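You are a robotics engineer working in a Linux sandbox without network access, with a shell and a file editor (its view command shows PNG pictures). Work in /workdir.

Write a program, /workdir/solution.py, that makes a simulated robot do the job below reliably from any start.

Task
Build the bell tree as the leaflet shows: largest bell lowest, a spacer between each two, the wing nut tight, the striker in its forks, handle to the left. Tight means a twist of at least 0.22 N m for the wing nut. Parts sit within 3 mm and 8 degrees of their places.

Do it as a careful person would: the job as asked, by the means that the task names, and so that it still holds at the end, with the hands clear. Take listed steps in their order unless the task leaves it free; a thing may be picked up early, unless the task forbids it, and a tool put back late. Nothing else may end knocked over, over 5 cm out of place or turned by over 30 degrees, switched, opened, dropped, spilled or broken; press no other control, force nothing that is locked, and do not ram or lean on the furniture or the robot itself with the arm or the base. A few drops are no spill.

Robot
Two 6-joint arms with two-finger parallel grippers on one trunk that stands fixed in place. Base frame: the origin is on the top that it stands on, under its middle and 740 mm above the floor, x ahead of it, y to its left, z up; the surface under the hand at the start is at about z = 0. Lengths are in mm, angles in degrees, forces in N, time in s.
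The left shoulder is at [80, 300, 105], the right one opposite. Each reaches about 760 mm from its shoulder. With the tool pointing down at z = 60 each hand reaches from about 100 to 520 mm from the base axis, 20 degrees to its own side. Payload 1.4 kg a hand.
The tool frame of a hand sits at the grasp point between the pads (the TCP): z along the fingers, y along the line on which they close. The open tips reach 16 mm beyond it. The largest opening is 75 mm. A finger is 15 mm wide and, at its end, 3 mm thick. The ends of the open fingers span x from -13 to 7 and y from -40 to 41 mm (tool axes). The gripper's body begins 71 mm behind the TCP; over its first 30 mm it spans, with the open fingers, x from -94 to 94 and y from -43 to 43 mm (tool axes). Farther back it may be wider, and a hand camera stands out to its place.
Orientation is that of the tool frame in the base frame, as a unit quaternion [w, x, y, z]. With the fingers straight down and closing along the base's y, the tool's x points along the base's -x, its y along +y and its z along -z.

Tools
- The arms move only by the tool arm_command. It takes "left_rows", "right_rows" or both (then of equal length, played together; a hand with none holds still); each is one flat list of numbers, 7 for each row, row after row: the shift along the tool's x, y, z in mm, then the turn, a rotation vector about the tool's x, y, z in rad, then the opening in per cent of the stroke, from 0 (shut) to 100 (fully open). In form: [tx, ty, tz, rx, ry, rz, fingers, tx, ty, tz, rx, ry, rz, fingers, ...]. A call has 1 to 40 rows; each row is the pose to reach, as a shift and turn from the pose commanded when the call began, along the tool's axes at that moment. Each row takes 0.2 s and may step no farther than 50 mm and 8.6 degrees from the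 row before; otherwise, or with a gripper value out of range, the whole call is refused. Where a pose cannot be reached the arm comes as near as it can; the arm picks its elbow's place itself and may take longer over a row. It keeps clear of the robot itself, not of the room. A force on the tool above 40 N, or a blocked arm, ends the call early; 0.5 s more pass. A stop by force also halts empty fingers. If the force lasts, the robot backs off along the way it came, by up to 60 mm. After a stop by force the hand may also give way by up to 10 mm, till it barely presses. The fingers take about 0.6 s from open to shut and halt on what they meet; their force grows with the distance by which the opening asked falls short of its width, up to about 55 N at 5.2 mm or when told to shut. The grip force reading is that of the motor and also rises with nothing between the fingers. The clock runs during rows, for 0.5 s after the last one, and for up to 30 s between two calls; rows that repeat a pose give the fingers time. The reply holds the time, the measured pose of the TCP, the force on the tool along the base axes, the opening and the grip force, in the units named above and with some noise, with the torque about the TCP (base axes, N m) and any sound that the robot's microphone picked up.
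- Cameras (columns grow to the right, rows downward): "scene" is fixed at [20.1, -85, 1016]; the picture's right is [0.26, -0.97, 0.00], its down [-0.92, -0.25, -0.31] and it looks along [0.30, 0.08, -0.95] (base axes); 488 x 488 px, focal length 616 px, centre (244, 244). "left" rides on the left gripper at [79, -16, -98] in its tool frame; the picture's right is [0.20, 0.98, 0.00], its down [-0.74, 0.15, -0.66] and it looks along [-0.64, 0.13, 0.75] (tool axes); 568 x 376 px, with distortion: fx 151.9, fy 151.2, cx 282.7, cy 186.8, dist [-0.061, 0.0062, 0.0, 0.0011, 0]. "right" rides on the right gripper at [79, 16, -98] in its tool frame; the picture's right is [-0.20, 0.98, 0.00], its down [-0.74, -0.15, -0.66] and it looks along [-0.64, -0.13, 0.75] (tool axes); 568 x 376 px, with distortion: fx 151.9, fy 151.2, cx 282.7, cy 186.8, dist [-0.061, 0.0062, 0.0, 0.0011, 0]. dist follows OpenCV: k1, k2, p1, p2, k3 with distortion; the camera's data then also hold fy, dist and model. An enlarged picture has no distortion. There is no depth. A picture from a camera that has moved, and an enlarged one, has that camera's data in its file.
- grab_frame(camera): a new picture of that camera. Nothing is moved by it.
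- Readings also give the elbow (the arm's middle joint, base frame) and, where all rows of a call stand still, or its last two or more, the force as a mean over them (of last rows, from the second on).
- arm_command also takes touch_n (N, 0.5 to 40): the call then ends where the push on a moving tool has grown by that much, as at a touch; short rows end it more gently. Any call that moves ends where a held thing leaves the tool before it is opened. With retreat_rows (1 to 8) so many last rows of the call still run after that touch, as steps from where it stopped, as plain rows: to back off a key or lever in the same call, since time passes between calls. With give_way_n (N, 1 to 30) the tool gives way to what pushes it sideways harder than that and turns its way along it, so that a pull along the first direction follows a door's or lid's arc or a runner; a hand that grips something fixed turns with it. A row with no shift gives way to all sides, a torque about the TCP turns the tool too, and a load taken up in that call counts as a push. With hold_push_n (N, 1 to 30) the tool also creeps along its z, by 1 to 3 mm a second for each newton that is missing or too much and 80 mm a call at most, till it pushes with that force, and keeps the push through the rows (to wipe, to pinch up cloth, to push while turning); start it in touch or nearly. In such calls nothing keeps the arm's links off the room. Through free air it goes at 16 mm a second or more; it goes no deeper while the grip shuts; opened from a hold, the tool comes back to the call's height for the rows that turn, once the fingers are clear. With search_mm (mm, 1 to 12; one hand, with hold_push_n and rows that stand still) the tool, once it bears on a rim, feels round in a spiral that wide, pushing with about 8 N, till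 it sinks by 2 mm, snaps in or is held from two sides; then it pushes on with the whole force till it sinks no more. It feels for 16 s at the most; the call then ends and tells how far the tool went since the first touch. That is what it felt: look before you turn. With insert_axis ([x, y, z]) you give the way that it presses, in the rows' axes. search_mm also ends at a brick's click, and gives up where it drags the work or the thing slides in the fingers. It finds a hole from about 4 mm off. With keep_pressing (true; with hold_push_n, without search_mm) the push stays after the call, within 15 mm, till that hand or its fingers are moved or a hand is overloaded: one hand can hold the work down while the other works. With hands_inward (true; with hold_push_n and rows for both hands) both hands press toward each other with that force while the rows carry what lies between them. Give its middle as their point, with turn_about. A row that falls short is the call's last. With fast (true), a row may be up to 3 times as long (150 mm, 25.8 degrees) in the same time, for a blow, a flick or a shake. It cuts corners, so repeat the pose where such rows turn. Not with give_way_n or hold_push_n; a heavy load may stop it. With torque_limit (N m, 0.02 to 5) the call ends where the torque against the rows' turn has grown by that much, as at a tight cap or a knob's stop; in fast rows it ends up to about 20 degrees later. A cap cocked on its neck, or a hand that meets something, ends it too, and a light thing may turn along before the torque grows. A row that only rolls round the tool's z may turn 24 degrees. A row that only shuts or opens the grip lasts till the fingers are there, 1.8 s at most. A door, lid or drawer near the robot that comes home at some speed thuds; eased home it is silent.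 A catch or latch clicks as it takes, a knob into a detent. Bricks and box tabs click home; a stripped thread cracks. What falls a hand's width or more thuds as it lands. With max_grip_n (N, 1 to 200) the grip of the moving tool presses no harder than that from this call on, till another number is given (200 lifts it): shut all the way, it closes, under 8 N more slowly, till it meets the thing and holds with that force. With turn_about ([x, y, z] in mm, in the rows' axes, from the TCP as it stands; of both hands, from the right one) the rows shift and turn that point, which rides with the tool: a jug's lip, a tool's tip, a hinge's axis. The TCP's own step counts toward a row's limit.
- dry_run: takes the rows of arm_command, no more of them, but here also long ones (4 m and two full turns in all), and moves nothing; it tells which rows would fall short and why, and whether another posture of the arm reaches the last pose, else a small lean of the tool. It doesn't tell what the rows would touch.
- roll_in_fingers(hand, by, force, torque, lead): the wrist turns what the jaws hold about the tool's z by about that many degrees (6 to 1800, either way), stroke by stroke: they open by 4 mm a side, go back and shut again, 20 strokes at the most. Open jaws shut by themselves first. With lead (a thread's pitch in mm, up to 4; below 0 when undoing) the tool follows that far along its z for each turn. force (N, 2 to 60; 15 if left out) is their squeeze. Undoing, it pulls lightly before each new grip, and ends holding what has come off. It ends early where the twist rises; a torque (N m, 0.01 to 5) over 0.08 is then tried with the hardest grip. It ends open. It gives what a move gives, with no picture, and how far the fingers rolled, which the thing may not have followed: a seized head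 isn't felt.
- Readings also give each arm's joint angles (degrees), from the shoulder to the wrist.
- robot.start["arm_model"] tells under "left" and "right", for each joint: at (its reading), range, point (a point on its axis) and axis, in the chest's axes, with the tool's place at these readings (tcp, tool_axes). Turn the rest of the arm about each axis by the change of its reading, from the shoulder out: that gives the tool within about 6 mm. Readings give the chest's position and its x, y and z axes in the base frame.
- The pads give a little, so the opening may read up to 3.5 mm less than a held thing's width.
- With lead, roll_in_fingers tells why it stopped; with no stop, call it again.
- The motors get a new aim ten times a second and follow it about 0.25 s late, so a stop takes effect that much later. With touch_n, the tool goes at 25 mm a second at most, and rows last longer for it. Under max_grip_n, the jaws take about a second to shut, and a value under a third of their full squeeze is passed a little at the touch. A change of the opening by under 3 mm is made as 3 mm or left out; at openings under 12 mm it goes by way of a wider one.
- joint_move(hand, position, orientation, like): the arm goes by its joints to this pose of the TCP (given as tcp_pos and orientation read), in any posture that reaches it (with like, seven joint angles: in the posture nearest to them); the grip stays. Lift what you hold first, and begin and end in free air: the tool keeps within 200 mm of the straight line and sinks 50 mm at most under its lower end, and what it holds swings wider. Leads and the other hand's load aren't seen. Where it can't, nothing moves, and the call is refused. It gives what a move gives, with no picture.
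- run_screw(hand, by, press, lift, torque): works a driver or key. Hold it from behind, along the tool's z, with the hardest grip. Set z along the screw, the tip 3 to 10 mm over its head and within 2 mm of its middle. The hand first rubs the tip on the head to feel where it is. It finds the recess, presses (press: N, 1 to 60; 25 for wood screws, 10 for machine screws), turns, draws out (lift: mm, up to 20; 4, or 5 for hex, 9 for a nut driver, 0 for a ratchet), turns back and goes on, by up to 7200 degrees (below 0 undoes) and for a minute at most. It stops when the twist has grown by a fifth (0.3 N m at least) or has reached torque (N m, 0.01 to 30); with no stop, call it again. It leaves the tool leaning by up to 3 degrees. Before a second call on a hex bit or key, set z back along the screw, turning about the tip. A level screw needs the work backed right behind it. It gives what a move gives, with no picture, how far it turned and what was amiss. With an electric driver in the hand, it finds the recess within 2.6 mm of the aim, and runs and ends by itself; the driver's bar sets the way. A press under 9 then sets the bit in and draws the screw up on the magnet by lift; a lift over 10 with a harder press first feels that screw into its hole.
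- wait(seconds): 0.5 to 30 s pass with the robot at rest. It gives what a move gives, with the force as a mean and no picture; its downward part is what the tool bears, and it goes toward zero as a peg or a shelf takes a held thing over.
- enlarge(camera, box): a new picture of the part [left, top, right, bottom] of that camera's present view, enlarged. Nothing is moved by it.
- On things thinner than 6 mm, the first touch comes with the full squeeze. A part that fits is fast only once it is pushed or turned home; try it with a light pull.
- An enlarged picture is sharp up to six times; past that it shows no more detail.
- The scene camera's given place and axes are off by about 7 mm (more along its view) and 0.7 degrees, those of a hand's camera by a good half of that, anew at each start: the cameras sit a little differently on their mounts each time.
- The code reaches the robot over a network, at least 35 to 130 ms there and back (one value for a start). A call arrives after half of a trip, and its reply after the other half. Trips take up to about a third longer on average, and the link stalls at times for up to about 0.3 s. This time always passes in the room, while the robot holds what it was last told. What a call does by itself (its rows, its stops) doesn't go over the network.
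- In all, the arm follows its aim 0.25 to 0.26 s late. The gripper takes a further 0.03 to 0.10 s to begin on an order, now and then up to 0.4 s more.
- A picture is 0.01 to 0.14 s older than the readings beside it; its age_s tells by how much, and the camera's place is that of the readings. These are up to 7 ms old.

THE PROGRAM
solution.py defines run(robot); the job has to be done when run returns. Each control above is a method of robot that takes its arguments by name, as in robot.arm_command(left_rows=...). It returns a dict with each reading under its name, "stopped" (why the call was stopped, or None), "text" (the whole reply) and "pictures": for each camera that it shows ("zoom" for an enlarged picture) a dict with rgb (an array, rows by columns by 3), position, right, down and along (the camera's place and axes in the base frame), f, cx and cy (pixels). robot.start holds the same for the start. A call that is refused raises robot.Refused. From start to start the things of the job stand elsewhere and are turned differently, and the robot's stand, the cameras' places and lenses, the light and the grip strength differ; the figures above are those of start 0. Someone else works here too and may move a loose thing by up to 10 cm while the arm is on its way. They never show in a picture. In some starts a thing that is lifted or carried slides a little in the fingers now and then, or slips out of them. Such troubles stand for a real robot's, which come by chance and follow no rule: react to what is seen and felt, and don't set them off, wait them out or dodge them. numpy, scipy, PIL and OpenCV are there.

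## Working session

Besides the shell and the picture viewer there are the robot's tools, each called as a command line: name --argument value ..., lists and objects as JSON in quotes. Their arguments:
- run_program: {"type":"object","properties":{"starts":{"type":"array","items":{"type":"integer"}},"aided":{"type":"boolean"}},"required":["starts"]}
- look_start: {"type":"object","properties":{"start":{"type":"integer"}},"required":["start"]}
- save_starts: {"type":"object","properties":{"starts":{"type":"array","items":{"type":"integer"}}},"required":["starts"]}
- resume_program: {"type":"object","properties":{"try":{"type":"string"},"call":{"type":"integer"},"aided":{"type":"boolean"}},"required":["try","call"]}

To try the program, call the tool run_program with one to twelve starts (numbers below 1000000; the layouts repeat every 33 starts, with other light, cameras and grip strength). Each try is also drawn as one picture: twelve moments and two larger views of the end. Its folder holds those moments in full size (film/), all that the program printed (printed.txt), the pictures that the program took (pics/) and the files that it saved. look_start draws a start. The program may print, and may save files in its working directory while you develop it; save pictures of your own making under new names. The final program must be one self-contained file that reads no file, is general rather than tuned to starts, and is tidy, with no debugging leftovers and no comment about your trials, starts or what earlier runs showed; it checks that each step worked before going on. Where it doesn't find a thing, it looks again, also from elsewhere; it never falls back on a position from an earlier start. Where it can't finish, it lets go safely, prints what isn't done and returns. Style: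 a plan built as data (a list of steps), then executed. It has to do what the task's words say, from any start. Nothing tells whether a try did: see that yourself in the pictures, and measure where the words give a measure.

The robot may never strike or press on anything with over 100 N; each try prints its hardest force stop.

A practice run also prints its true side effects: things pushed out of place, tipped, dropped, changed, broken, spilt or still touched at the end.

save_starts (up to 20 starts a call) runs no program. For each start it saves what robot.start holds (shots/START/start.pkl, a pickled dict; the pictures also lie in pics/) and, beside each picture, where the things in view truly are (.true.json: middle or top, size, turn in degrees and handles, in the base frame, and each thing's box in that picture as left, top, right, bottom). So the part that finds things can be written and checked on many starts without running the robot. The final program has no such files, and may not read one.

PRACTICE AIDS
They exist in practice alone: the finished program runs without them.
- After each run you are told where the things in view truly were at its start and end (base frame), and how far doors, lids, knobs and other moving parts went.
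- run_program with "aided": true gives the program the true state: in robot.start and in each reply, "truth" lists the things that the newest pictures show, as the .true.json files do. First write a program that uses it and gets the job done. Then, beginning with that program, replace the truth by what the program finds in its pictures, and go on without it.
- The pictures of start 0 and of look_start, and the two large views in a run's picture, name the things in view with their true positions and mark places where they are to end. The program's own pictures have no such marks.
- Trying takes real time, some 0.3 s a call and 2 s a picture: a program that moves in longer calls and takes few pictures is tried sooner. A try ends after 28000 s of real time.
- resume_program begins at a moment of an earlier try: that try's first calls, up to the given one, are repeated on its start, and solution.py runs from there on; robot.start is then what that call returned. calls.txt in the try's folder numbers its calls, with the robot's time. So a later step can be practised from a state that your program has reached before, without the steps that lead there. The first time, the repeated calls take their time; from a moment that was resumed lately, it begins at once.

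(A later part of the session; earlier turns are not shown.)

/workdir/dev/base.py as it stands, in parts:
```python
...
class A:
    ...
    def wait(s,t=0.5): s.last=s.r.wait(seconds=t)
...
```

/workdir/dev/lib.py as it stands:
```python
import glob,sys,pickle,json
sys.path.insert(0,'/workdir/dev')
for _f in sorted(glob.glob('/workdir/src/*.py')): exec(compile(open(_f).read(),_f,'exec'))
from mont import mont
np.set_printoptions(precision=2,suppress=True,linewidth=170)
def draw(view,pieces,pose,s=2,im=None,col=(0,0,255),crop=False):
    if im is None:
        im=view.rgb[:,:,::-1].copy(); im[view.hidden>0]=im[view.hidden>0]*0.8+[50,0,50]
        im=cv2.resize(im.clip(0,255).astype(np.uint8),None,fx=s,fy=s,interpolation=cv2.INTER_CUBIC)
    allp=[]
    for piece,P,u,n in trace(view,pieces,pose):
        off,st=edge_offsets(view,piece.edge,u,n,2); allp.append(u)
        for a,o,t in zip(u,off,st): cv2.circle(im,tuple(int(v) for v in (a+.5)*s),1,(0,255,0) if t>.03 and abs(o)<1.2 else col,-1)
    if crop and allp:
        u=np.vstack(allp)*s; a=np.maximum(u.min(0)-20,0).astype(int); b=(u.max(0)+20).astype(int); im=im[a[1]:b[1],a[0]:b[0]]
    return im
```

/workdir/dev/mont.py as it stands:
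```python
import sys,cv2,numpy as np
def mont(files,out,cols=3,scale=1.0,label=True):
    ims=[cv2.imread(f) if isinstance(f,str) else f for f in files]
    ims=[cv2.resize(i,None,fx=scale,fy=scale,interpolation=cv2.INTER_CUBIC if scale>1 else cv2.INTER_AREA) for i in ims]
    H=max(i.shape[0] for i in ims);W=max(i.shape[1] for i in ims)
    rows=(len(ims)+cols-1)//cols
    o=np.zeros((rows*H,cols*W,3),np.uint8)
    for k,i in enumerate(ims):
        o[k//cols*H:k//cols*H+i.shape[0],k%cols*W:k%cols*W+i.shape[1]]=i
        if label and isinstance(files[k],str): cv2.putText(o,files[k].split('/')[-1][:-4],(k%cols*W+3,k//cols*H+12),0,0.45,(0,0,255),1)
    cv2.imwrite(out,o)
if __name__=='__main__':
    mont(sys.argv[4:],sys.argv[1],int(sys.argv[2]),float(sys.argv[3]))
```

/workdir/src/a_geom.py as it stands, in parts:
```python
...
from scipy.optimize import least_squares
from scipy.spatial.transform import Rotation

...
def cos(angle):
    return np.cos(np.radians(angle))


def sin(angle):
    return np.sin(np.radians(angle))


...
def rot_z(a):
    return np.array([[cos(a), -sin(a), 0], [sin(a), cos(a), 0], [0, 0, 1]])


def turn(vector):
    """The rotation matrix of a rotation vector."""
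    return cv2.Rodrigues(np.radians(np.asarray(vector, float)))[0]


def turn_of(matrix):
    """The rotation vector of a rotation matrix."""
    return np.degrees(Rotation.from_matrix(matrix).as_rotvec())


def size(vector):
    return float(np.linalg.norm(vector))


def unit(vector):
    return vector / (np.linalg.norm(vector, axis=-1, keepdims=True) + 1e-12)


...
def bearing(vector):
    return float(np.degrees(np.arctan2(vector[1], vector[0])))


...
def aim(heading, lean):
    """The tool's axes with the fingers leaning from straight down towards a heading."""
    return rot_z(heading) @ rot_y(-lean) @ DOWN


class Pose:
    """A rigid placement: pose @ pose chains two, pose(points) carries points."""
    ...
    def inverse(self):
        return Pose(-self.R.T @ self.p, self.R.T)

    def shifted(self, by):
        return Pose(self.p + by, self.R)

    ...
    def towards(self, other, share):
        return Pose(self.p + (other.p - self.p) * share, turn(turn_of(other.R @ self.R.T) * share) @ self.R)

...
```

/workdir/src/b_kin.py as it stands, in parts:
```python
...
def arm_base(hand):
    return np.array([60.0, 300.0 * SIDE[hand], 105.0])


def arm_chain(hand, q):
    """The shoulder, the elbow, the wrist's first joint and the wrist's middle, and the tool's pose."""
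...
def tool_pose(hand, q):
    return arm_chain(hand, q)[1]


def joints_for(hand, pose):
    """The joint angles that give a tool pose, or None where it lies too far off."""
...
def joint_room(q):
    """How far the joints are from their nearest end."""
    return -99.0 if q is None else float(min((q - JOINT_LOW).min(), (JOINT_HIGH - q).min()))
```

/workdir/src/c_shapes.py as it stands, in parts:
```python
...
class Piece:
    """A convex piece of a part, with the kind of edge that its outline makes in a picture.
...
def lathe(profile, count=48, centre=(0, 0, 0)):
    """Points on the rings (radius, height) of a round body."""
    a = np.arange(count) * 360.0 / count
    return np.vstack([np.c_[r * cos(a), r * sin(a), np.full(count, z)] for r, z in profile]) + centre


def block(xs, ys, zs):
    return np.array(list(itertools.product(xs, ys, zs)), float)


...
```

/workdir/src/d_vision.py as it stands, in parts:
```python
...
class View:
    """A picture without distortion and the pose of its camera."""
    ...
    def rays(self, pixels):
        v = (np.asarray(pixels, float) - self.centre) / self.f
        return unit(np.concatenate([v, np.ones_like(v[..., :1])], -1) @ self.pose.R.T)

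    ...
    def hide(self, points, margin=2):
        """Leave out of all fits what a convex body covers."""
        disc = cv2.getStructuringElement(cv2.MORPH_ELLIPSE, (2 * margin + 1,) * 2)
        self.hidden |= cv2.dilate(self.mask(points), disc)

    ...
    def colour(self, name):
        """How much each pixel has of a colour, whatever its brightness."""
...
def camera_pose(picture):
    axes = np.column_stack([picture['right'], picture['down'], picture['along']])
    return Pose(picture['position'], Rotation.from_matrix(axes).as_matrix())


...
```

```bash
cd /workdir && head -c 4200 runs/010_start0/printed.txt; cat runs/010_start0/calls.txt | head -8 | cut -c1-250
```

```text
t: 2.0
left_tcp_pos: [370.5, 296.3, 158.8]
left_orientation: [0.276, -0.001, 0.961, -0.007]
left_ft_force: [1.7, -0.4, 1.3]
left_moment: [-0.03, 0.06, 0.01]
left_opening: 74.9
left_grip_force: 0.0
left_joint angles: [0.3, -11.2, 0.0, 109.9, 49.2, 89.4, 0.6]
left_elbow: [28.9, 300.1, 364.0]
right_tcp_pos: [397.8, -294.5, 124.9]
right_orientation: [-0.005, 0.003, 1.0, 0.004]
right_ft_force: [-0.1, 0.2, -0.5]
right_moment: [-0.02, 0.01, 0.03]
right_opening: 74.9
right_grip_force: 0.1
right_joint angles: [0.5, 25.4, 0.0, 73.6, 81.6, 89.5, 0.9]
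right_elbow: [193.0, -298.8, 344.0]
chest position: [0.1, 0.1, 104.9]
chest axes: [[1.0, 0.0, 0.0], [0.0, 1.0, 0.0], [0.0, 0.0, 1.0]]
wait 3.1 [ 0.3   0.53 -0.98  0.9  -0.59  0.49]
wait 4.2 [ 0.28  0.51 -0.94  0.88 -0.61  0.47]
wait 5.3 [ 0.28  0.51 -0.92  0.86 -0.61  0.47]
wait 6.3 [ 0.26  0.48 -0.88  0.84 -0.62  0.45]
wait 11.9 [ 0.2   0.43 -0.72  0.74 -0.65  0.4 ]
  2.0 moved [1.42 0.82 2.08 0.47 2.08 0.94] lag [-0.38 -0.75 -0.64 -0.8  -0.58 -0.66] creep [ 0.06 -0.04  0.08 -0.03  0.17  0.13] f [0.2, 0.64, 1.15]
  0.3 moved [0.24 0.15 0.29 0.29 0.13 0.33] lag [-0.39 -0.94 -0.57 -0.84 -0.58 -0.5 ] creep [ 0.04 -0.01  0.13 -0.01  0.02  0.04] f [-0.22, 0.78, 1.02]
  0.3 moved [0.1  0.26 0.3  0.16 0.03 0.11] lag [-0.54 -0.99 -0.44 -0.98 -0.83 -0.65] creep [0.14 0.08 0.08 0.18 0.17 0.1 ] f [-0.3, 0.72, 0.61]
  0.1 moved [ 0.09  0.2  -0.07  0.24  0.17  0.17] lag [-0.4  -0.81 -0.53 -0.66 -0.59 -0.48] creep [ 0.02 -0.02  0.06 -0.04  0.01  0.02] f [-0.18, 0.47, 0.81]
  0.1 moved [ 0.24  0.31 -0.05  0.11  0.21  0.19] lag [-0.24 -0.62 -0.62 -0.69 -0.46 -0.36] creep [ 0.02 -0.04  0.08 -0.04 -0.02 -0.09] f [-0.44, 0.6, 0.79]
  0.1 moved [0.04 0.06 0.02 0.28 0.01 0.05] lag [-0.27 -0.7  -0.62 -0.55 -0.58 -0.5 ] creep [ 0.    0.    0.07 -0.07  0.    0.  ] f [-0.62, 0.88, 0.77]
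 -1.0 moved [-0.4   0.09 -0.26  0.16 -0.1  -0.02] lag [0.33 0.39 0.19 0.54 0.32 0.48] creep [ 0.   -0.   -0.02  0.02  0.    0.  ] f [0.14, -0.34, -0.3]
 -0.3 moved [-0.02 -0.08  0.04 -0.1  -0.   -0.02] lag [0.61 0.61 0.51 0.77 0.62 0.76] creep [-0.23 -0.01 -0.01  0.01 -0.22 -0.17] f [-0.31, -0.34, -1.26]
 -0.3 moved [-0.45  0.   -0.07 -0.17 -0.43 -0.35] lag [0.23 0.9  0.73 0.91 0.27 0.54] creep [ 0.   -0.05  0.01 -0.07  0.   -0.  ] f [0.67, -0.63, -0.91]
 -0.3 moved [-0.06 -0.14 -0.2  -0.14 -0.05 -0.18] lag [0.47 1.01 0.84 1.   0.52 0.66] creep [-0.02 -0.08  0.04 -0.1   0.02  0.09] f [-0.1, -0.77, -1.56]
 -0.3 moved [-0.05 -0.33 -0.12 -0.25  0.07 -0.2 ] lag [0.7  0.9  1.06 0.95 0.92 0.86] creep [ 0.   -0.01 -0.08 -0.05 -0.03 -0.11] f [-0.02, -0.71, -1.52]
 -0.3 moved [-0.68 -0.35 -0.07 -0.66 -0.6  -0.29] lag [0.32 0.84 1.21 0.54 0.6  0.76] creep [-0.08  0.04 -0.1   0.06 -0.15 -0.03] f [0.04, -0.48, -1.52]
 -0.1 moved [-0.    0.01 -0.33  0.07 -0.03 -0.11] lag [0.34 0.99 0.88 0.77 0.52 0.71] creep [ 0.   -0.05  0.01 -0.07  0.   -0.  ] f [-0.16, -0.73, -1.55]
 -0.1 moved [-0.15  0.04 -0.13 -0.02 -0.3  -0.07] lag [0.29 1.08 0.87 0.77 0.33 0.74] creep [ 0.05  0.05 -0.11  0.06  0.17  0.12] f [0.02, -0.72, -1.37]
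  2.0 moved [1.1  0.25 0.37 0.7  0.58 0.24] lag [-0.55 -0.62 -0.87 -0.47 -0.92 -0.9 ] creep [ 0.04 -0.04  0.08 -0.04  0.02  0.04] f [0.05, 1.0, 0.72]
  0.2 moved [0.28 0.   0.43 0.05 0.38 0.31] lag [-0.42 -0.86 -0.56 -0.65 -0.72 -0.75] creep [-0.    0.1  -0.07  0.08 -0.    0.  ] f [-0.35, 0.62, 1.05]
  0.2 moved [0.31 0.56 0.06 0.34 0.34 0.24] lag [-0.31 -0.4  -0.77 -0.43 -0.58 -0.71] creep [ 0.   -0.02  0.04 -0.02  0.    0.  ] f [-0.16, 0.86, 0.47]
  0.2 moved [ 0.11 -0.06  0.11 -0.02  0.05  0.1 ] lag [-0.4  -0.68 -0.82 -0.67 -0.73 -0.82] creep [ 0.13  0.11 -0.1   0.11  0.06  0.11] f [0.06, 0.92, 0.89]
Traceback (most recent call last):
  File "solution.py", line 24, in run
    b=a.q.copy(); a.rows([a.c+d]*2); e=a.q-a.c; m=a.q-b; b=a.q.copy()
                  ~~~~~~^^^^^^^^^^^
  File "solution.py", line 15, in rows
    s.read(s.r.arm_command(**{s.h+'_rows':[float(v) for v in out]},**kw)); s.c=np.array(cs[-1],flo1 0.9 s joint_move
2 2.0 s joint_move
3 3.1 s wait
4 4.2 s wait
5 5.3 s wait
6 6.3 s wait
7 11.9 s wait
8 12.9 s arm_command
```

```bash
cd /workdir
cat > src/e_arm.py <<'EOF'
# ---------------------------------------------------------------- one arm: readings, moves and its camera

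STROKE = 75.0
PLAY = np.array([0.4, 0.8, 0.9, 0.8, 0.6, 0.65])
ERROR_SIZES = np.r_[[3.0] * 6, 2, 2, 2, 0.3, 0.3, 1.5, 1.5, 1.5]


class Trouble(Exception):
    """A step did not come off."""


def numbers(values):
    return [float(v) for v in np.ravel(values)]


def true_pose(hand, q, errors):
    """Where the fingers are at some readings, given the errors of the joints, the arm's foot and the gripper."""
    return Pose(errors[6:9], turn([*errors[9:11], 0])) @ tool_pose(hand, q + errors[:6]) @ Pose(errors[11:])


def pose_gap(a, b):
    """One length for how far two poses are apart, a degree counting as a millimetre."""
    return size(np.r_[a(TIP) - b(TIP), turn_of(a.R @ b.R.T)])


class Arm:
    def __init__(self, robot, hand):
        self.robot, self.hand = robot, hand
        self.errors = np.zeros(len(ERROR_SIZES))
        self.lag = {1: -PLAY.copy(), -1: PLAY.copy()}
        self.way = np.zeros(6)
        self.sent = None
        self.load = None
        self.calibrated = False
        self.read(robot.start)
        self.asked_opening = STROKE
        self.lens = robot.start['pictures'][hand]
        self.mount = Pose([79.0, -16.0 * SIDE[hand], -97.7], self.reading.R.T @ camera_pose(self.lens).R)

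    def read(self, reply):
        self.reply = reply
        w, x, y, z = reply[self.hand + '_orientation']
        self.reading = Pose(reply[self.hand + '_tcp_pos'], Rotation.from_quat([x, y, z, w]).as_matrix())
        coarse, fine = np.delete(reply[self.hand + '_joint angles'], 2), joints_for(self.hand, self.reading)
        self.q = fine if fine is not None and np.abs(fine - coarse).max() < 1.5 else coarse
        self.opening = reply[self.hand + '_opening']

    @property
    def pose(self):
        return self.place(self.q)

    def place(self, q):
        return true_pose(self.hand, q, self.errors)

    def solve(self, pose):
        """The readings at which the fingers have this pose, or None."""
        foot = Pose(self.errors[6:9], turn([*self.errors[9:11], 0]))
        q = joints_for(self.hand, foot.inverse() @ pose @ Pose(-self.errors[11:]))
        return None if q is None else q - self.errors[:6]

    def line(self, start, end, step=10.0):
        """The joint path of a straight move, or None where it leaves the arm's reach."""
        count = int(np.ceil(max(size(end.p - start.p) / step, size(turn_of(end.R @ start.R.T)) / 6, 1)))
        path = [self.solve(start.towards(end, k / count)) for k in range(1, count + 1)]
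        return path if min(map(joint_room, path)) > 0.5 else None

    def rows(self, commands):
        back = tool_pose(self.hand, self.sent).inverse()
        steps = [back @ tool_pose(self.hand, q) for q in commands]
        fingers = np.clip(self.asked_opening / STROKE * 100, 0, 100)
        return numbers([[*step.p, *np.radians(turn_of(step.R)), fingers] for step in steps])

    def take_over(self):
        """Command the place where the arm stands, so that the rows have a known start."""
        self.sent, self.way = np.clip(self.q, JOINT_LOW, JOINT_HIGH), np.zeros(6)
        pose = tool_pose(self.hand, self.sent)
        x, y, z, w = Rotation.from_matrix(pose.R).as_quat()
        self.read(self.robot.joint_move(hand=self.hand, position=numbers(pose.p), orientation=numbers([w, x, y, z]),
                                        like=numbers(np.insert(self.sent, 2, 0))))

    def send(self, commands, pace=45.0, hold=1, **options):
        """Play joint commands as rows of at most pace mm."""
        if self.sent is None:
            self.take_over()
        rows = [self.sent]
        for q in commands:
            q = np.clip(q, JOINT_LOW - 1.5, JOINT_HIGH + 1.5)
            a, b = tool_pose(self.hand, rows[-1]), tool_pose(self.hand, q)
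            change = q - rows[-1]
            need = max(size(a.p - b.p) / pace, size(turn_of(a.R @ b.R.T)) / 7.5, np.abs(change).max() / 8, 1)
            count = int(np.ceil(need * (1.15 if need > 2 else 1)))
            rows += [rows[-1] + change * k / count for k in range(1, count + 1)]
        rows = rows[1:] + rows[-1:] * hold
        while rows:
            start = tool_pose(self.hand, self.sent).R
            count = 1
            while count < min(40, len(rows)) and size(turn_of(tool_pose(self.hand, rows[count]).R @ start.T)) < 165:
                count += 1
            self.read(self.robot.arm_command(**{self.hand + '_rows': self.rows(rows[:count])}, **options))
            self.sent, rows = rows[count - 1], rows[count:]
            if self.reply['stopped']:
                self.sent = None
                return False
        return True

    def follow(self, path, pace=45.0, hold=1, free=True, **options):
        """Go through joint readings; each command leads its joint by what the friction holds it back."""
        if self.sent is None:
            self.take_over()
        begin, turning, commands = self.q, self.q.copy(), [self.sent]
        for q in path:
            moves = (np.abs(q - turning) > 0.12) | ((q - turning) * self.way > 0)
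            way = np.where(moves, np.sign(q - turning), self.way)
            lag = np.where(way > 0, self.lag[1], self.lag[-1])
            if len(commands) == 1:
                commands.append(np.where(way != self.way, begin - 0.8 * lag, self.sent))
            turning, self.way = np.where(moves, q, turning), way
            commands.append(np.where(moves, q - lag, commands[-1]))
        done = self.send(commands[1:], pace, hold, **options)
        if done and free:
            for way, lag in self.lag.items():
                seen = np.clip(self.q - self.sent, -way * PLAY - 1.2, -way * PLAY + 1.2)
                lag += 0.5 * (seen - lag) * (self.way == way) * (np.abs(self.q - begin) > 1.0)
        return done

    def settle(self, goal, within=1.2, tries=6):
        """Nudge the joints till the fingers are at a pose; tells how far they are still off."""
        aim_q = self.solve(goal)
        for _ in range(tries if joint_room(aim_q) > -1 else 0):
            gap = pose_gap(self.pose, goal)
            if gap < within or self.sent is None:
                break
            miss = aim_q - self.q
            effect = np.array([pose_gap(self.place(self.q + step), self.pose) for step in np.diag(miss)])
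            moves = effect > 0.3 * min(gap, 2 * within)
            way = np.where(moves, np.sign(miss), self.way)
            slack = np.where(way > 0, self.lag[1], self.lag[-1]) - (self.q - self.sent)
            change = np.where(way != self.way, 0.8 * miss - 0.8 * slack, miss + 0.04 * way)
            self.way = way
            self.send([self.sent + np.clip(change, -3, 3) * moves], hold=1)
        return pose_gap(self.pose, goal)

    def go(self, goal, pace=30.0, within=None, **options):
        """Move the fingers along a straight line."""
        path = self.line(self.pose, goal, min(pace, 20.0))
        if path is None:
            raise Trouble(f'the {self.hand} arm cannot go straight on')
        done = self.follow(path, max(pace, 20.0), **options)
        if done and within:
            self.settle(goal, within)
        return done

    def grip(self, opening, **options):
        if self.sent is None:
            self.take_over()
        self.asked_opening = opening
        self.send([self.sent], hold=2, **options)
        return self.opening

    def rest(self, seconds=0.5):
        self.read(self.robot.wait(seconds=seconds))

    def camera(self, q=None):
        return self.place(self.q if q is None else q) @ self.mount

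    def look(self, points, margin=1.15):
        """An enlarged picture that takes in some points."""
        local = self.camera().inverse()(np.atleast_2d(points))
        flat = np.clip(local[:, :2] / np.maximum(local[:, 2:], 10.0), -2.2, 2.2)
        r2 = np.minimum((flat ** 2).sum(1, keepdims=True), 5.0)
        k1, k2 = self.lens['dist'][:2]
        pixels = flat * (1 + k1 * r2 + k2 * r2 ** 2) * self.lens['f'] + [self.lens['cx'], self.lens['cy']]
        box = box_around(pixels, self.lens['rgb'].shape, margin)
        return View(self.robot.enlarge(camera=self.hand, box=box)['pictures']['zoom'], self.camera())


def box_around(pixels, shape, margin):
    """A box with the picture's proportions, enlarged six times at most."""
    whole = np.array(shape[1::-1], float)
    low, high = np.clip(pixels.min(0), 0, whole), np.clip(pixels.max(0), 0, whole)
    half = whole / 2 * np.clip(((high - low) / whole).max() * margin, 1 / 6, 1)
    middle = np.clip((low + high) / 2, half, whole - half)
    return [int(round(v)) for v in np.r_[middle - half, middle + half]]
EOF
cat >> src/c_shapes.py <<'EOF'
# ---------------------------------------------------------------- the gripper's shape

def finger_section(opening, side, z, thickness=None):
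    """The corners of a cut through a finger, in the tool's frame."""
    back, face = 16.0 - z, opening / 2 + 0.2
    return block((5.0, -6.1 - 0.89 * back), (side * face, side * (face + (thickness or 2.75 + 0.18 * back))), (z,))


def finger_tips(opening):
    pieces = []
    for side in (1, -1):
        cuts = [finger_section(opening, side, z) for z in (16, -3, -1, -30)]
        pieces += [Piece(np.vstack(cuts[:2]), 'dark'), Piece(np.vstack(cuts[2:]), None)]
    return pieces


def gripper_bodies(opening):
    """Convex bodies that together cover the gripper as its own camera sees it."""
    bodies = [block((-92, 8), (-48, 48), (-69, -105)), lathe([(34, -100), (34, -200)], 16, (-44, 0, 0))]
    for side in (1, -1):
        knee = finger_section(opening, side, -6)
        bodies.append(np.vstack([finger_section(opening, side, 16), knee]))
        bodies.append(np.vstack([knee, finger_section(opening, side, -56, 46), finger_section(opening, side, -72, 50)]))
    return bodies


EOF
cat > dev/t1.py <<'EOF'
from lib import *
log=pickle.load(open('runs/009_start0/log.pkl','rb'))
ims=[]
for i in (0,2,18,16,19,21):
    l=log[i]; h=l['h']; s=SIDE[h]
    m=Pose(*l['pose']).inverse()@camera_pose(l['pic'])
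    tips={'left':np.array([-.49,.14,-2.82]),'right':np.array([-8.35,1.33,6.54])}
    v=View(l['pic'],Pose(np.array([79,-16*s,-97.7])+tips[h],m.R))
    for b in gripper_bodies(l.get('open',74.9)): v.hide(b,0)
    ims.append(draw(v,[],Pose(),1))
mont(ims,'dev/m.png',3,1.0)
EOF
python3 dev/t1.py
```

```text
(no output)
```

View /workdir/dev/m.png

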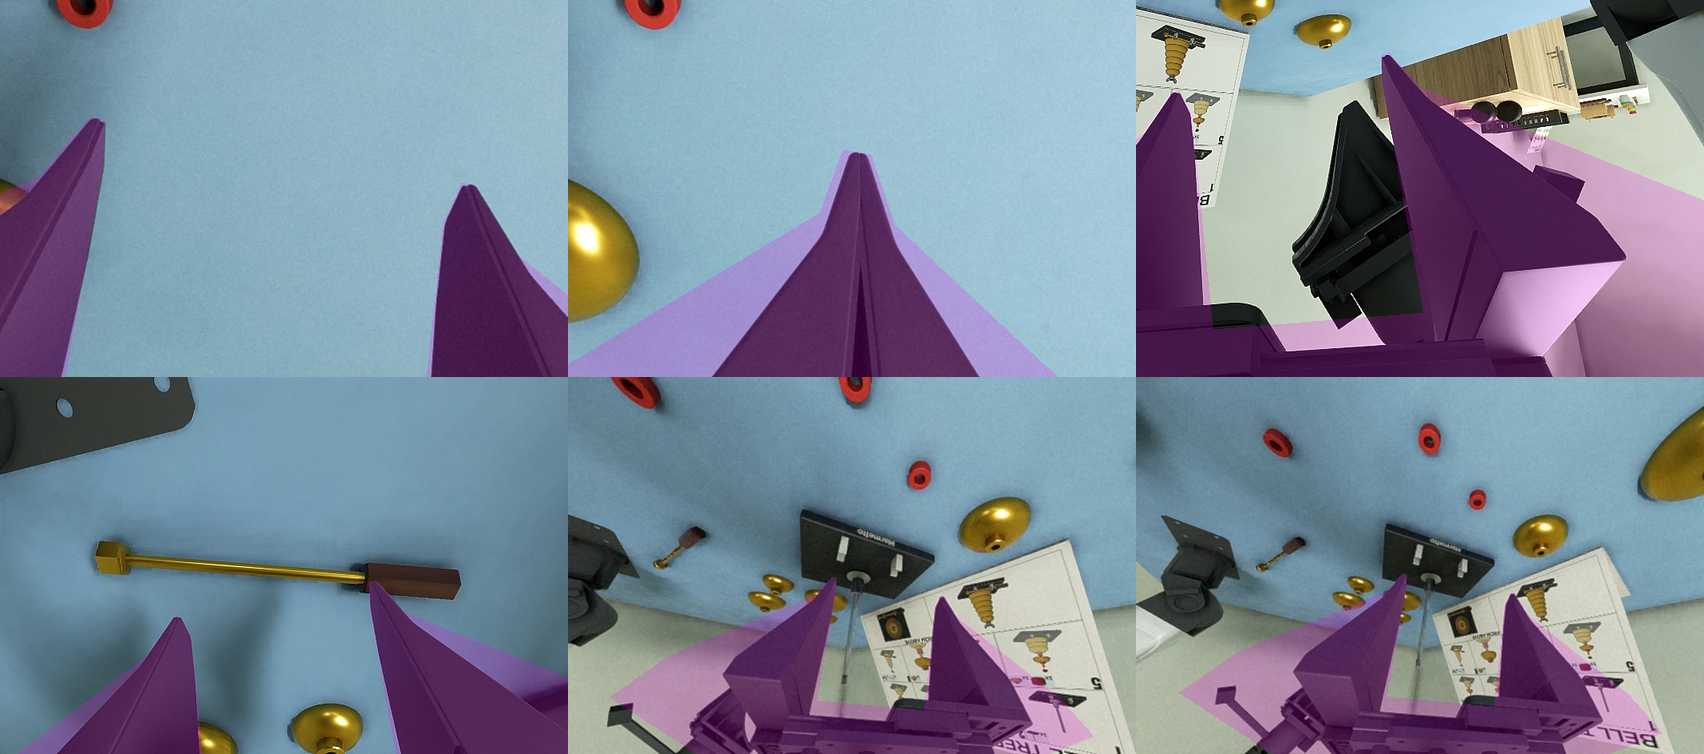

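```bash
cd /workdir && cat > dev/t1.py <<'EOF'
from lib import *
log=pickle.load(open('runs/009_start0/log.pkl','rb'))
tips={'left':np.array([-.49,.14,-2.82]),'right':np.array([-8.35,1.33,6.54])}
def V(i):
    l=log[i]; h=l['h']; s=SIDE[h]; m=Pose(*l['pose']).inverse()@camera_pose(l['pic'])
    return View(l['pic'],Pose(np.array([79,-16*s,-97.7])+tips[h],m.R))
def onx(v,u,x):
    r=v.rays(np.array(u,float)); return v.pose.p+r*(x-v.pose.p[0])/r[0]
def ony(v,u,y):
    r=v.rays(np.array(u,float)); return v.pose.p+r*(y-v.pose.p[1])/r[1]
v=V(18)
for u in ((1610-1136,220),(1627-1136,258),(1505-1136,272),(1425-1136,95),(1545-1136,355),(1478-1136,340)):
    print(u,onx(v,u,5),onx(v,u,-5))
print(ony(v,(1505-1136,272),37.7),ony(v,(1478-1136,340),37.7),ony(v,(1435-1136,340),37.7),ony(v,(1400-1136,150),37.7))
v=V(19)
for u in ((725-568,675-377),(731-568,662-377),(766-568,678-377),(1032-568,717-377),(1030-568,702-377),(690-568,730-377)): print(u,onx(v,u,5),onx(v,u,-5))
EOF
python3 dev/t1.py
```

```text
(474, 220) [  5.    64.59 -54.79] [ -5.    71.79 -49.25]
(491, 258) [  5.    62.58 -61.97] [ -5.    69.48 -57.53]
(369, 272) [  5.    42.98 -62.43] [ -5.    46.89 -58.05]
(289, 95) [  5.    44.82 -10.06] [-5.   49.01  2.29]
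(409, 355) [  5.    42.87 -75.04] [ -5.    46.76 -72.58]
(342, 340) [  5.    34.44 -72.52] [ -5.    37.05 -69.68]
[ 18.51  37.7  -68.34] [ -7.49  37.7  -68.97] [-53.98  37.7  -55.  ] [-15.51  37.7  -11.  ]
(157, 298) [  5.   -61.55 -61.41] [ -5.   -67.77 -56.09]
(163, 285) [  5.   -62.63 -55.93] [ -5.   -68.99 -49.86]
(198, 301) [  5.   -47.72 -60.97] [ -5.   -52.05 -55.59]
(464, 340) [  5.    61.97 -66.42] [ -5.    72.55 -61.78]
(462, 325) [  5.    65.21 -59.65] [ -5.    76.24 -54.09]
(122, 353) [  5.   -60.47 -79.49] [ -5.   -66.54 -76.63]
```

```bash
cd /workdir && python3 - <<'EOF'
import re
s=open('src/c_shapes.py').read()
s=s.replace("bodies = [block((-92, 8), (-48, 48), (-69, -105))","bodies = [block((-92, 8), (-64, 64), (-69, -105))")
s=s.replace("finger_section(opening, side, -56, 46), finger_section(opening, side, -72, 50)]))","finger_section(opening, side, -55, 28), finger_section(opening, side, -72, 27)]))")
s=s.replace("knee = finger_section(opening, side, -6)","knee = finger_section(opening, side, -7)")
open('src/c_shapes.py','w').write(s)
EOF
cat > src/f_plan.py <<'EOF'
# ---------------------------------------------------------------- keeping clear

def solid(pose, middle, half=(0, 0), height=(0, 0), radius=0.0):
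    """An upright prism over a rectangle whose corners are rounded by a radius."""
    return np.r_[pose(np.r_[middle, 0])[:2], np.mean(height), cos(pose.yaw), sin(pose.yaw), half,
                 np.ptp(height) / 2, radius]


def gaps_to(solids, points):
    """The distance of each point to each solid."""
    d = points[..., None, :] - solids[:, :3]
    c, s = solids[:, 3], solids[:, 4]
    u = np.maximum(np.abs(d[..., 0] * c + d[..., 1] * s) - solids[:, 5], 0)
    v = np.maximum(np.abs(d[..., 1] * c - d[..., 0] * s) - solids[:, 6], 0)
    side, top = np.hypot(u, v) - solids[:, 8], np.abs(d[..., 2]) - solids[:, 7]
    return np.hypot(np.maximum(side, 0), np.maximum(top, 0)) + np.minimum(np.maximum(side, top), 0)


def robot_solids():
    origin = Pose()
    solids = [solid(origin, (0, 0), height=(0, 1100), radius=32), solid(origin, (0, 0), height=(0, 60), radius=58)]
    for hand in SIDE:
        foot = arm_base(hand)[:2]
        solids += [solid(origin, foot, (40, 104), (0, 42)), solid(origin, foot, height=(0, 145), radius=52)]
    return solids


FINGER_BALLS = np.array([(2.5, 2, 13.5, 2.5), (-4, 2, 13.5, 2.5), (1, 3, 4, 4), (-12, 3, 4, 4), (-1, 4, -8, 6),
                         (-21, 4, -8, 6), (-5, 9, -27, 10), (-33, 9, -27, 10), (-9, 14, -54, 15), (-42, 14, -54, 15),
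                         (-74, 14, -62, 15)])
BODY_BALLS = np.array([(x, y, -88, 19) for x in (-12, -44, -76) for y in (-46, -15, 15, 46)] +
                      [(-44, 0, -122, 36), (-44, 0, -162, 38)])


def hand_balls(arm, opening):
    """Balls (x, y, z, radius) in the tool's frame that cover the gripper and its camera."""
    fingers = FINGER_BALLS + [0, opening / 2, 0, 0]
    eye = np.array([79.0, -16.0 * SIDE[arm.hand], -98.0])
    stalk = [(*(eye + ([-10, 0, -125] - eye) * share), 8) for share in (0.3, 0.5, 0.7)]
    return np.vstack([fingers, fingers * [1, -1, 1, 1], BODY_BALLS, [(*eye, 19)], stalk])


def link_balls(arm, q):
    shoulder, elbow, wrist, middle = arm_chain(arm.hand, q + arm.errors[:6])[0]
    upper = [(*(shoulder + (elbow - shoulder) * share), 42) for share in (0.4, 0.6, 0.8, 1)]
    fore = [(*(elbow + (wrist - elbow) * share), 50) for share in (0.2, 0.4, 0.6, 0.8)]
    return np.array([*upper, *fore, (*wrist, 40), (*middle, 40)])


def carried(pose, balls):
    return np.c_[pose(balls[:, :3]), balls[:, 3]]


def ball_gap(a, b):
    return (np.linalg.norm(a[:, None, :3] - b[:, :3], axis=2) - a[:, 3:] - b[:, 3]).min()


class Space:
    """The room that an arm has, with its fingers at some opening and with what it holds."""

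    def __init__(self, arm, other, solids, opening, load=()):
        self.arm, self.solids = arm, np.array(solids + robot_solids())
        self.hand = np.vstack([hand_balls(arm, opening), np.reshape(load, (-1, 4))])
        self.other = np.vstack([link_balls(other, other.q), carried(other.pose, hand_balls(other, other.opening))])
        self.other[:, 3] += 12

    def room(self, q, table=True):
        """The least gap between the arm at these readings and anything else."""
        if joint_room(q) < 0.5:
            return -99.0
        links, hand = link_balls(self.arm, q), carried(self.arm.place(q), self.hand)
        balls = np.vstack([hand, links[1:]])
        gaps = [(gaps_to(self.solids, balls[:, :3]) - balls[:, 3:]).min(), ball_gap(balls, self.other),
                ball_gap(hand, links[:3])]
        floor = balls[:, 2] - balls[:, 3]
        return min(*gaps, floor.min() if table else floor[2 * len(FINGER_BALLS):len(self.hand)].min())

    def room_at(self, pose, table=True):
        return self.room(self.arm.solve(pose), table)

    def passable(self, a, b, need):
        count = int(np.ceil(joint_distance(a, b) / 20)) + 1
        shares = sorted(np.arange(1, count) / count, key=lambda share: abs(share - 0.5))
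        return all(self.room(q) > need(q) for q in (a + (b - a) * share for share in shares))

    def route(self, goal, margin=22.0):
        """Joint readings that lead to a goal in the clear, by way of poses drawn at random where need be."""
        ends = [(self.arm.place(q).p, self.room(q)) for q in (self.arm.q, goal)]

        def need(q):
            p = self.arm.place(q).p
            return min(margin, *(room - 3 + 0.25 * size(p - end) for end, room in ends))

        nodes, blocked, clear = [self.arm.q, goal], set(), set()
        random = np.random.RandomState(0)
        for _ in range(5):
            cost = np.array([[joint_distance(a, b) + 80 for a in nodes] for b in nodes])
            while True:
                for i, j in blocked:
                    cost[i, j] = cost[j, i] = 0
                before = dijkstra(cost, indices=0, return_predecessors=True)[1]
                if before[1] < 0:
                    break
                path = [1]
                while path[0]:
                    path.insert(0, before[path[0]])
                for hop in sorted(set(zip(path, path[1:])) - clear):
                    if not self.passable(nodes[hop[0]], nodes[hop[1]], need):
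                        blocked.add(hop)
                        break
                    clear.add(hop)
                else:
                    return [nodes[i] for i in path[1:]]
            drawn = (self.detour(nodes[0], goal, random) for _ in range(400))
            nodes += itertools.islice((q for q in drawn if joint_room(q) > 3 and self.room(q) > need(q)), 20)
        return None

    def detour(self, a, b, random):
        pose = self.arm.place(a + (b - a) * np.clip(random.uniform(-0.3, 1.3), 0, 1))
        outward = unit((pose.p - arm_base(self.arm.hand)) * [1, 1, 0])
        shift = Z * random.uniform(10, 220) + outward * random.uniform(-130, 70) + random.normal(0, 20, 3)
        level = pose.towards(Pose(pose.p, aim(bearing(outward), 35)), random.uniform(0, 1))
        return self.arm.solve(level.shifted(shift))


def joint_distance(a, b):
    return size((a - b) * [8, 7, 7, 4, 3, 2])


EOF
sed -i 's/^from scipy.spatial.transform import Rotation/from scipy.sparse.csgraph import dijkstra\nfrom scipy.spatial.transform import Rotation/' src/a_geom.py
python3 - <<'EOF'
import pickle,sys
sys.path.insert(0,'/workdir/dev')
from lib import *
import json
# leaflet distances
for k in range(33):
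    th={}
    for c in ('scene','left','right'):
        for t in json.load(open(f'/workdir/shots/{k}/pics/000_{c}.true.json'))['things']: th[(t['name'],tuple(t['centre']))]=t
    L=[t for t in th.values() if t['name']=='leaflet'][0]; P=Pose(L['centre'][:2]+[0],rot_z(L['yaw'])).inverse()
    s=pickle.load(open(f'/workdir/shots/{k}/start.pkl','rb'))
    d=sorted((round(-P(t['centre'])[1]-96.5),t['name'][:6],round(P(t['centre'])[0])) for t in th.values() if t['name']!='leaflet')
    st=[t for t in th.values() if 'stand' in t['name']][0]
    print(k,len(th),L['centre'][:2],L['yaw'],d[:2],'stand',st['centre'][:2],st['yaw'],P(st['centre'])[:2].round(),'hands',P(s['left_tcp_pos']).round(),P(s['right_tcp_pos']).round())
EOF
```

```text
0 15 [598.0, 23.0] -89.0 [(48, 'cup be', 312), (69, 'cup be', -304)] stand [368.0, 7.0] -159.0 [  12. -230.] hands [-275. -195.  114.] [ 314. -206.  125.]
1 15 [623.0, 63.0] -85.0 [(34, 'cup be', 349), (154, 'cup be', 95)] stand [178.0, -12.0] -123.0 [  36. -450.] hands [-250. -205.  118.] [ 336. -255.  125.]
2 15 [594.0, 47.0] -96.0 [(52, 'cup be', 321), (87, 'cup be', 129)] stand [307.0, 116.0] 98.0 [ -39. -293.] hands [-225. -222.  117.] [ 360. -158.  125.]
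3 13 [505.0, 30.0] -54.0 [(-3, 'cup be', 457), (0, 'cup be', 329)] stand [377.0, -280.0] -5.0 [ 176. -286.] hands [-330.   -4.  180.] [ 206. -283.  128.]
4 14 [636.0, 46.0] -35.0 [(87, 'cup be', -338), (112, 'cup be', -216)] stand [399.0, -263.0] 112.0 [ -17. -389.] hands [-337.   66.  126.] [   0. -416.  127.]
5 15 [674.0, 27.0] -37.0 [(118, 'cup be', 277), (128, 'cup be', -254)] stand [417.0, -190.0] 38.0 [ -75. -328.] hands [-381.   48.  117.] [ -27. -423.  125.]
6 15 [615.0, -48.0] -91.0 [(40, 'cup be', -361), (64, 'cup be', 284)] stand [286.0, -2.0] -17.0 [ -40. -330.] hands [-339. -223.  118.] [ 250. -213.  125.]
7 12 [633.0, 52.0] -44.0 [(58, 'cup be', -160), (111, 'cup be', 279)] stand [338.0, -158.0] -114.0 [ -66. -356.] hands [-338.   10.  118.] [  72. -412.  125.]
8 14 [589.0, 126.0] -45.0 [(104, 'cup be', -297), (109, 'cup be', 335)] stand [340.0, -129.0] -134.0 [   4. -356.] hands [-320.  -82.  122.] [ 161. -432.  125.]
9 15 [623.0, 51.0] -96.0 [(9, 'cup be', 367), (99, 'cup be', 239)] stand [336.0, 4.0] -12.0 [  77. -281.] hands [-219. -249.  130.] [ 367. -188.  126.]
10 14 [548.0, 136.0] -54.0 [(50, 'cup be', 375), (76, 'cup be', 246)] stand [313.0, -189.0] 148.0 [ 125. -381.] hands [-271. -103.  128.] [ 260. -375.  124.]
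11 15 [637.0, -44.0] -85.0 [(20, 'cup be', -366), (83, 'cup be', -192)] stand [232.0, 1.0] -105.0 [ -80. -400.] hands [-357. -208.  119.] [ 229. -260.  125.]
12 15 [633.0, -42.0] -85.0 [(75, 'cup be', -194), (97, 'cup be', 305)] stand [245.0, -59.0] -67.0 [ -17. -388.] hands [-355. -205.  118.] [ 231. -256.  126.]
13 15 [613.0, 109.0] -88.0 [(89, 'cup be', 251), (98, 'wing n', -66)] stand [305.0, 23.0] -11.0 [  75. -311.] hands [-193. -209.  118.] [ 396. -229.  125.]
14 15 [664.0, -12.0] -44.0 [(31, 'cup be', -286), (72, 'cup be', 81)] stand [392.0, -124.0] 23.0 [-118. -270.] hands [-405.   35.  114.] [   4. -388.  125.]
15 15 [650.0, 39.0] -38.0 [(61, 'cup be', -393), (112, 'cup be', 97)] stand [349.0, -166.0] -62.0 [-111. -347.] hands [-355.   46.  116.] [   7. -418.  124.]
16 15 [625.0, -87.0] -92.0 [(71, 'cup be', -402), (84, 'cup be', 120)] stand [373.0, 12.0] -62.0 [ -90. -255.] hands [-372. -241.  117.] [ 215. -220.  125.]
17 15 [581.0, 17.0] -92.0 [(58, 'cup be', 374), (77, 'cup be', 213)] stand [288.0, -15.0] 45.0 [  42. -292.] hands [-271. -193.  117.] [ 318. -172.  125.]
18 15 [621.0, 67.0] -51.0 [(94, 'cup be', 169), (117, 'cup be', 295)] stand [321.0, -141.0] -123.0 [ -27. -364.] hands [-266.  -85.  128.] [ 142. -401.  125.]
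19 15 [579.0, 274.0] -85.0 [(37, 'cup be', 392), (38, 'cup be', 271)] stand [324.0, 196.0] 138.0 [  55. -261.] hands [ -36. -180.  118.] [ 550. -229.  125.]
20 14 [612.0, 143.0] -95.0 [(3, 'cup be', 362), (97, 'cup be', 235)] stand [335.0, 109.0] 85.0 [  58. -273.] hands [-133. -227.  118.] [ 454. -175.  125.]
21 15 [554.0, 31.0] -48.0 [(42, 'cup be', 320), (88, 'cup be', 218)] stand [417.0, -154.0] -150.0 [  46. -226.] hands [-362.   -8.  138.] [ 137. -334.  125.]
22 14 [560.0, -28.0] -87.0 [(67, 'cup be', -368), (67, 'cup be', 272)] stand [281.0, -41.0] -176.0 [  -2. -279.] hands [-330. -146.  118.] [ 257. -176.  124.]
23 15 [627.0, 24.0] -84.0 [(64, 'cup be', -284), (84, 'cup be', 335)] stand [367.0, 20.0] -161.0 [ -23. -259.] hands [-293. -200.  107.] [ 292. -261.  124.]
24 15 [624.0, 54.0] -96.0 [(51, 'cup be', 443), (100, 'cup be', 305)] stand [256.0, -52.0] -107.0 [ 144. -355.] hands [-215. -250.  113.] [ 370. -189.  125.]
25 14 [631.0, 30.0] -90.0 [(110, 'cup be', 360), (116, 'cup be', 222)] stand [348.0, -11.0] -124.0 [  41. -283.] hands [-265. -233.  117.] [ 324. -233.  125.]
26 15 [647.0, 44.0] -49.0 [(39, 'cup be', 330), (67, 'cup be', 222)] stand [410.0, -224.0] 38.0 [  47. -355.] hands [-352.  -24.  118.] [  92. -409.  125.]
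27 15 [545.0, 81.0] -48.0 [(36, 'cup be', 299), (66, 'cup be', 431)] stand [394.0, -294.0] -141.0 [ 178. -363.] hands [-319.  -35.  138.] [ 185. -363.  128.]
28 14 [622.0, 60.0] -83.0 [(35, 'cup be', 292), (70, 'cup be', -272)] stand [142.0, -32.0] -97.0 [  33. -488.] hands [-260. -194.  116.] [ 324. -264.  124.]
29 15 [562.0, 149.0] -49.0 [(91, 'cup be', -101), (109, 'cup be', 258)] stand [407.0, -62.0] -144.0 [  58. -255.] hands [-278.  -98.  120.] [ 227. -415.  125.]
30 15 [608.0, 75.0] -92.0 [(39, 'cup be', 303), (108, 'cup be', 179)] stand [212.0, 82.0] -16.0 [   7. -396.] hands [-211. -218.  112.] [ 376. -199.  129.]
31 15 [706.0, 3.0] -51.0 [(53, 'cup be', 299), (98, 'cup be', 176)] stand [419.0, -249.0] -61.0 [  15. -382.] hands [-420.  -57.  117.] [  79. -745.  127.]
32 15 [592.0, -167.0] -97.0 [(26, 'cup be', 299), (79, 'cup be', 145)] stand [288.0, -116.0] -132.0 [ -14. -308.] hands [-434. -250.  117.] [ 150. -177.  124.]
```

```bash
cd /workdir && cat > dev/t1.py <<'EOF'
from lib import *
for k in range(0,33,1):
    s=pickle.load(open(f'shots/{k}/start.pkl','rb')); o=[]
    for c in ('scene','left','right'):
        v=View(s['pictures'][c]); b=v.colour('blue'); m=b>.05
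        o.append('%s %s b%.2f'%(c[0],np.median(v.rgb[m],0).astype(int),np.median(b[m])))
    p=s['pictures']['scene']
    print(k,*o,p['position'].round(),p['along'].round(2),round(p['f']))
mont([f'shots/{k}/pics/000_scene.png' for k in (3,4,9,13,19,21,26,28,31,32,1,14)],'dev/m.png',4,0.9)
EOF
python3 dev/t1.py
```

```text
0 s [128 161 175] b0.09 l [150 189 206] b0.10 r [118 157 175] b0.12 [  20.  -85. 1016.] [ 0.3   0.08 -0.95] 616
1 s [110 151 174] b0.13 l [152 196 215] b0.11 r [126 175 195] b0.13 [ 112. -176. 1056.] [ 0.13  0.23 -0.96] 530
2 s [113 151 176] b0.13 l [120 150 166] b0.10 r [128 167 195] b0.13 [-257. -353.  725.] [ 0.54  0.49 -0.68] 574
3 s [116 156 178] b0.12 l [106 137 152] b0.10 r [118 151 165] b0.10 [-564.  304.  938.] [ 0.69 -0.4  -0.6 ] 670
4 s [111 136 146] b0.08 l [131 156 163] b0.06 r [107 139 153] b0.11 [ 176. -438. 1400.] [ 0.19  0.17 -0.97] 670
5 s [121 154 169] b0.10 l [156 187 201] b0.07 r [122 148 158] b0.08 [-519. -240. 1098.] [ 0.68  0.05 -0.73] 670
6 s [135 173 190] b0.10 l [138 178 192] b0.10 r [132 172 193] b0.11 [-226.  504.  886.] [ 0.51 -0.38 -0.77] 616
7 s [111 143 161] b0.11 l [114 146 164] b0.11 r [102 135 152] b0.12 [-453.  -18.  658.] [ 0.82 -0.12 -0.56] 444
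8 s [ 95 126 150] b0.13 l [119 156 189] b0.14 r [ 83 112 139] b0.15 [-433.  152. 1144.] [ 0.6  -0.2  -0.77] 670
9 s [107 137 161] b0.12 l [116 146 166] b0.10 r [103 124 137] b0.08 [  80.   39. 1062.] [ 0.15 -0.03 -0.99] 542
10 s [109 141 159] b0.11 l [106 135 148] b0.10 r [103 131 140] b0.09 [-521.  356.  925.] [ 0.67 -0.39 -0.63] 670
11 s [118 156 174] b0.11 l [127 165 180] b0.10 r [113 142 154] b0.09 [-159.  473.  876.] [ 0.5  -0.44 -0.75] 511
12 s [110 135 153] b0.09 l [133 172 202] b0.12 r [148 193 220] b0.12 [-131.  445.  784.] [ 0.42 -0.48 -0.77] 529
13 s [100 133 163] b0.14 l [106 144 175] b0.14 r [116 155 182] b0.13 [ -24. -385.  860.] [ 0.29  0.48 -0.83] 530
14 s [114 147 170] b0.12 l [119 152 173] b0.11 r [ 95 118 132] b0.10 [ -40. -336. 1350.] [ 0.29  0.12 -0.95] 653
15 s [121 147 150] b0.06 l [155 187 198] b0.07 r [119 153 171] b0.11 [ 101. -441. 1384.] [ 0.18  0.19 -0.97] 670
16 s [107 131 150] b0.10 l [138 168 189] b0.10 r [109 136 155] b0.10 [  45.  133. 1084.] [ 0.22 -0.1  -0.97] 524
17 s [ 90 118 139] b0.13 l [148 184 208] b0.10 r [127 166 185] b0.11 [  48.    6. 1050.] [ 0.23  0.06 -0.97] 506
18 s [119 154 184] b0.13 l [120 156 178] b0.12 r [108 138 161] b0.12 [-270.  249.  701.] [ 0.59 -0.47 -0.66] 459
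19 s [131 169 189] b0.11 l [131 168 185] b0.10 r [133 180 201] b0.12 [  41.  362. 1046.] [ 0.31 -0.16 -0.94] 480
20 s [146 186 199] b0.09 l [144 182 200] b0.10 r [121 155 174] b0.11 [-326.  846.  924.] [ 0.53 -0.55 -0.64] 670
21 s [120 157 176] b0.11 l [104 132 149] b0.11 r [112 143 162] b0.11 [-508. -160.  700.] [ 0.82  0.07 -0.57] 516
22 s [138 165 179] b0.08 l [124 144 148] b0.05 r [114 140 149] b0.08 [-265.  449.  869.] [ 0.56 -0.38 -0.73] 594
23 s [ 93 121 139] b0.12 l [121 144 158] b0.08 r [108 135 148] b0.09 [ -38. -106. 1071.] [ 0.35  0.12 -0.93] 634
24 s [108 140 159] b0.11 l [113 144 167] b0.12 r [105 136 153] b0.11 [  66.  -12. 1094.] [ 0.16  0.04 -0.99] 513
25 s [109 138 159] b0.11 l [104 138 161] b0.13 r [ 88 119 139] b0.13 [-318.  622. 1152.] [ 0.46 -0.42 -0.79] 670
26 s [104 126 140] b0.09 l [111 140 158] b0.11 r [ 95 122 137] b0.11 [-381.   -7.  741.] [ 0.77 -0.13 -0.63] 437
27 s [134 173 186] b0.09 l [124 167 190] b0.13 r [114 146 162] b0.10 [-407.  330.  447.] [ 0.74 -0.58 -0.35] 477
28 s [107 135 155] b0.10 l [116 147 167] b0.11 r [122 157 180] b0.11 [-160.  620. 1203.] [ 0.37 -0.44 -0.82] 670
29 s [136 167 181] b0.08 l [130 170 191] b0.11 r [116 145 162] b0.10 [-319.  280.  670.] [ 0.62 -0.48 -0.62] 470
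30 s [113 152 174] b0.12 l [109 141 160] b0.12 r [121 157 178] b0.11 [-202.  387. 1322.] [ 0.37 -0.2  -0.91] 670
31 s [127 160 180] b0.10 l [142 180 200] b0.10 r [ 92 122 140] b0.12 [-619.  261.  881.] [ 0.74 -0.37 -0.56] 670
32 s [157 197 218] b0.10 l [139 170 189] b0.09 r [132 164 180] b0.09 [ -34. 1113.  462.] [ 0.22 -0.93 -0.29] 670
```

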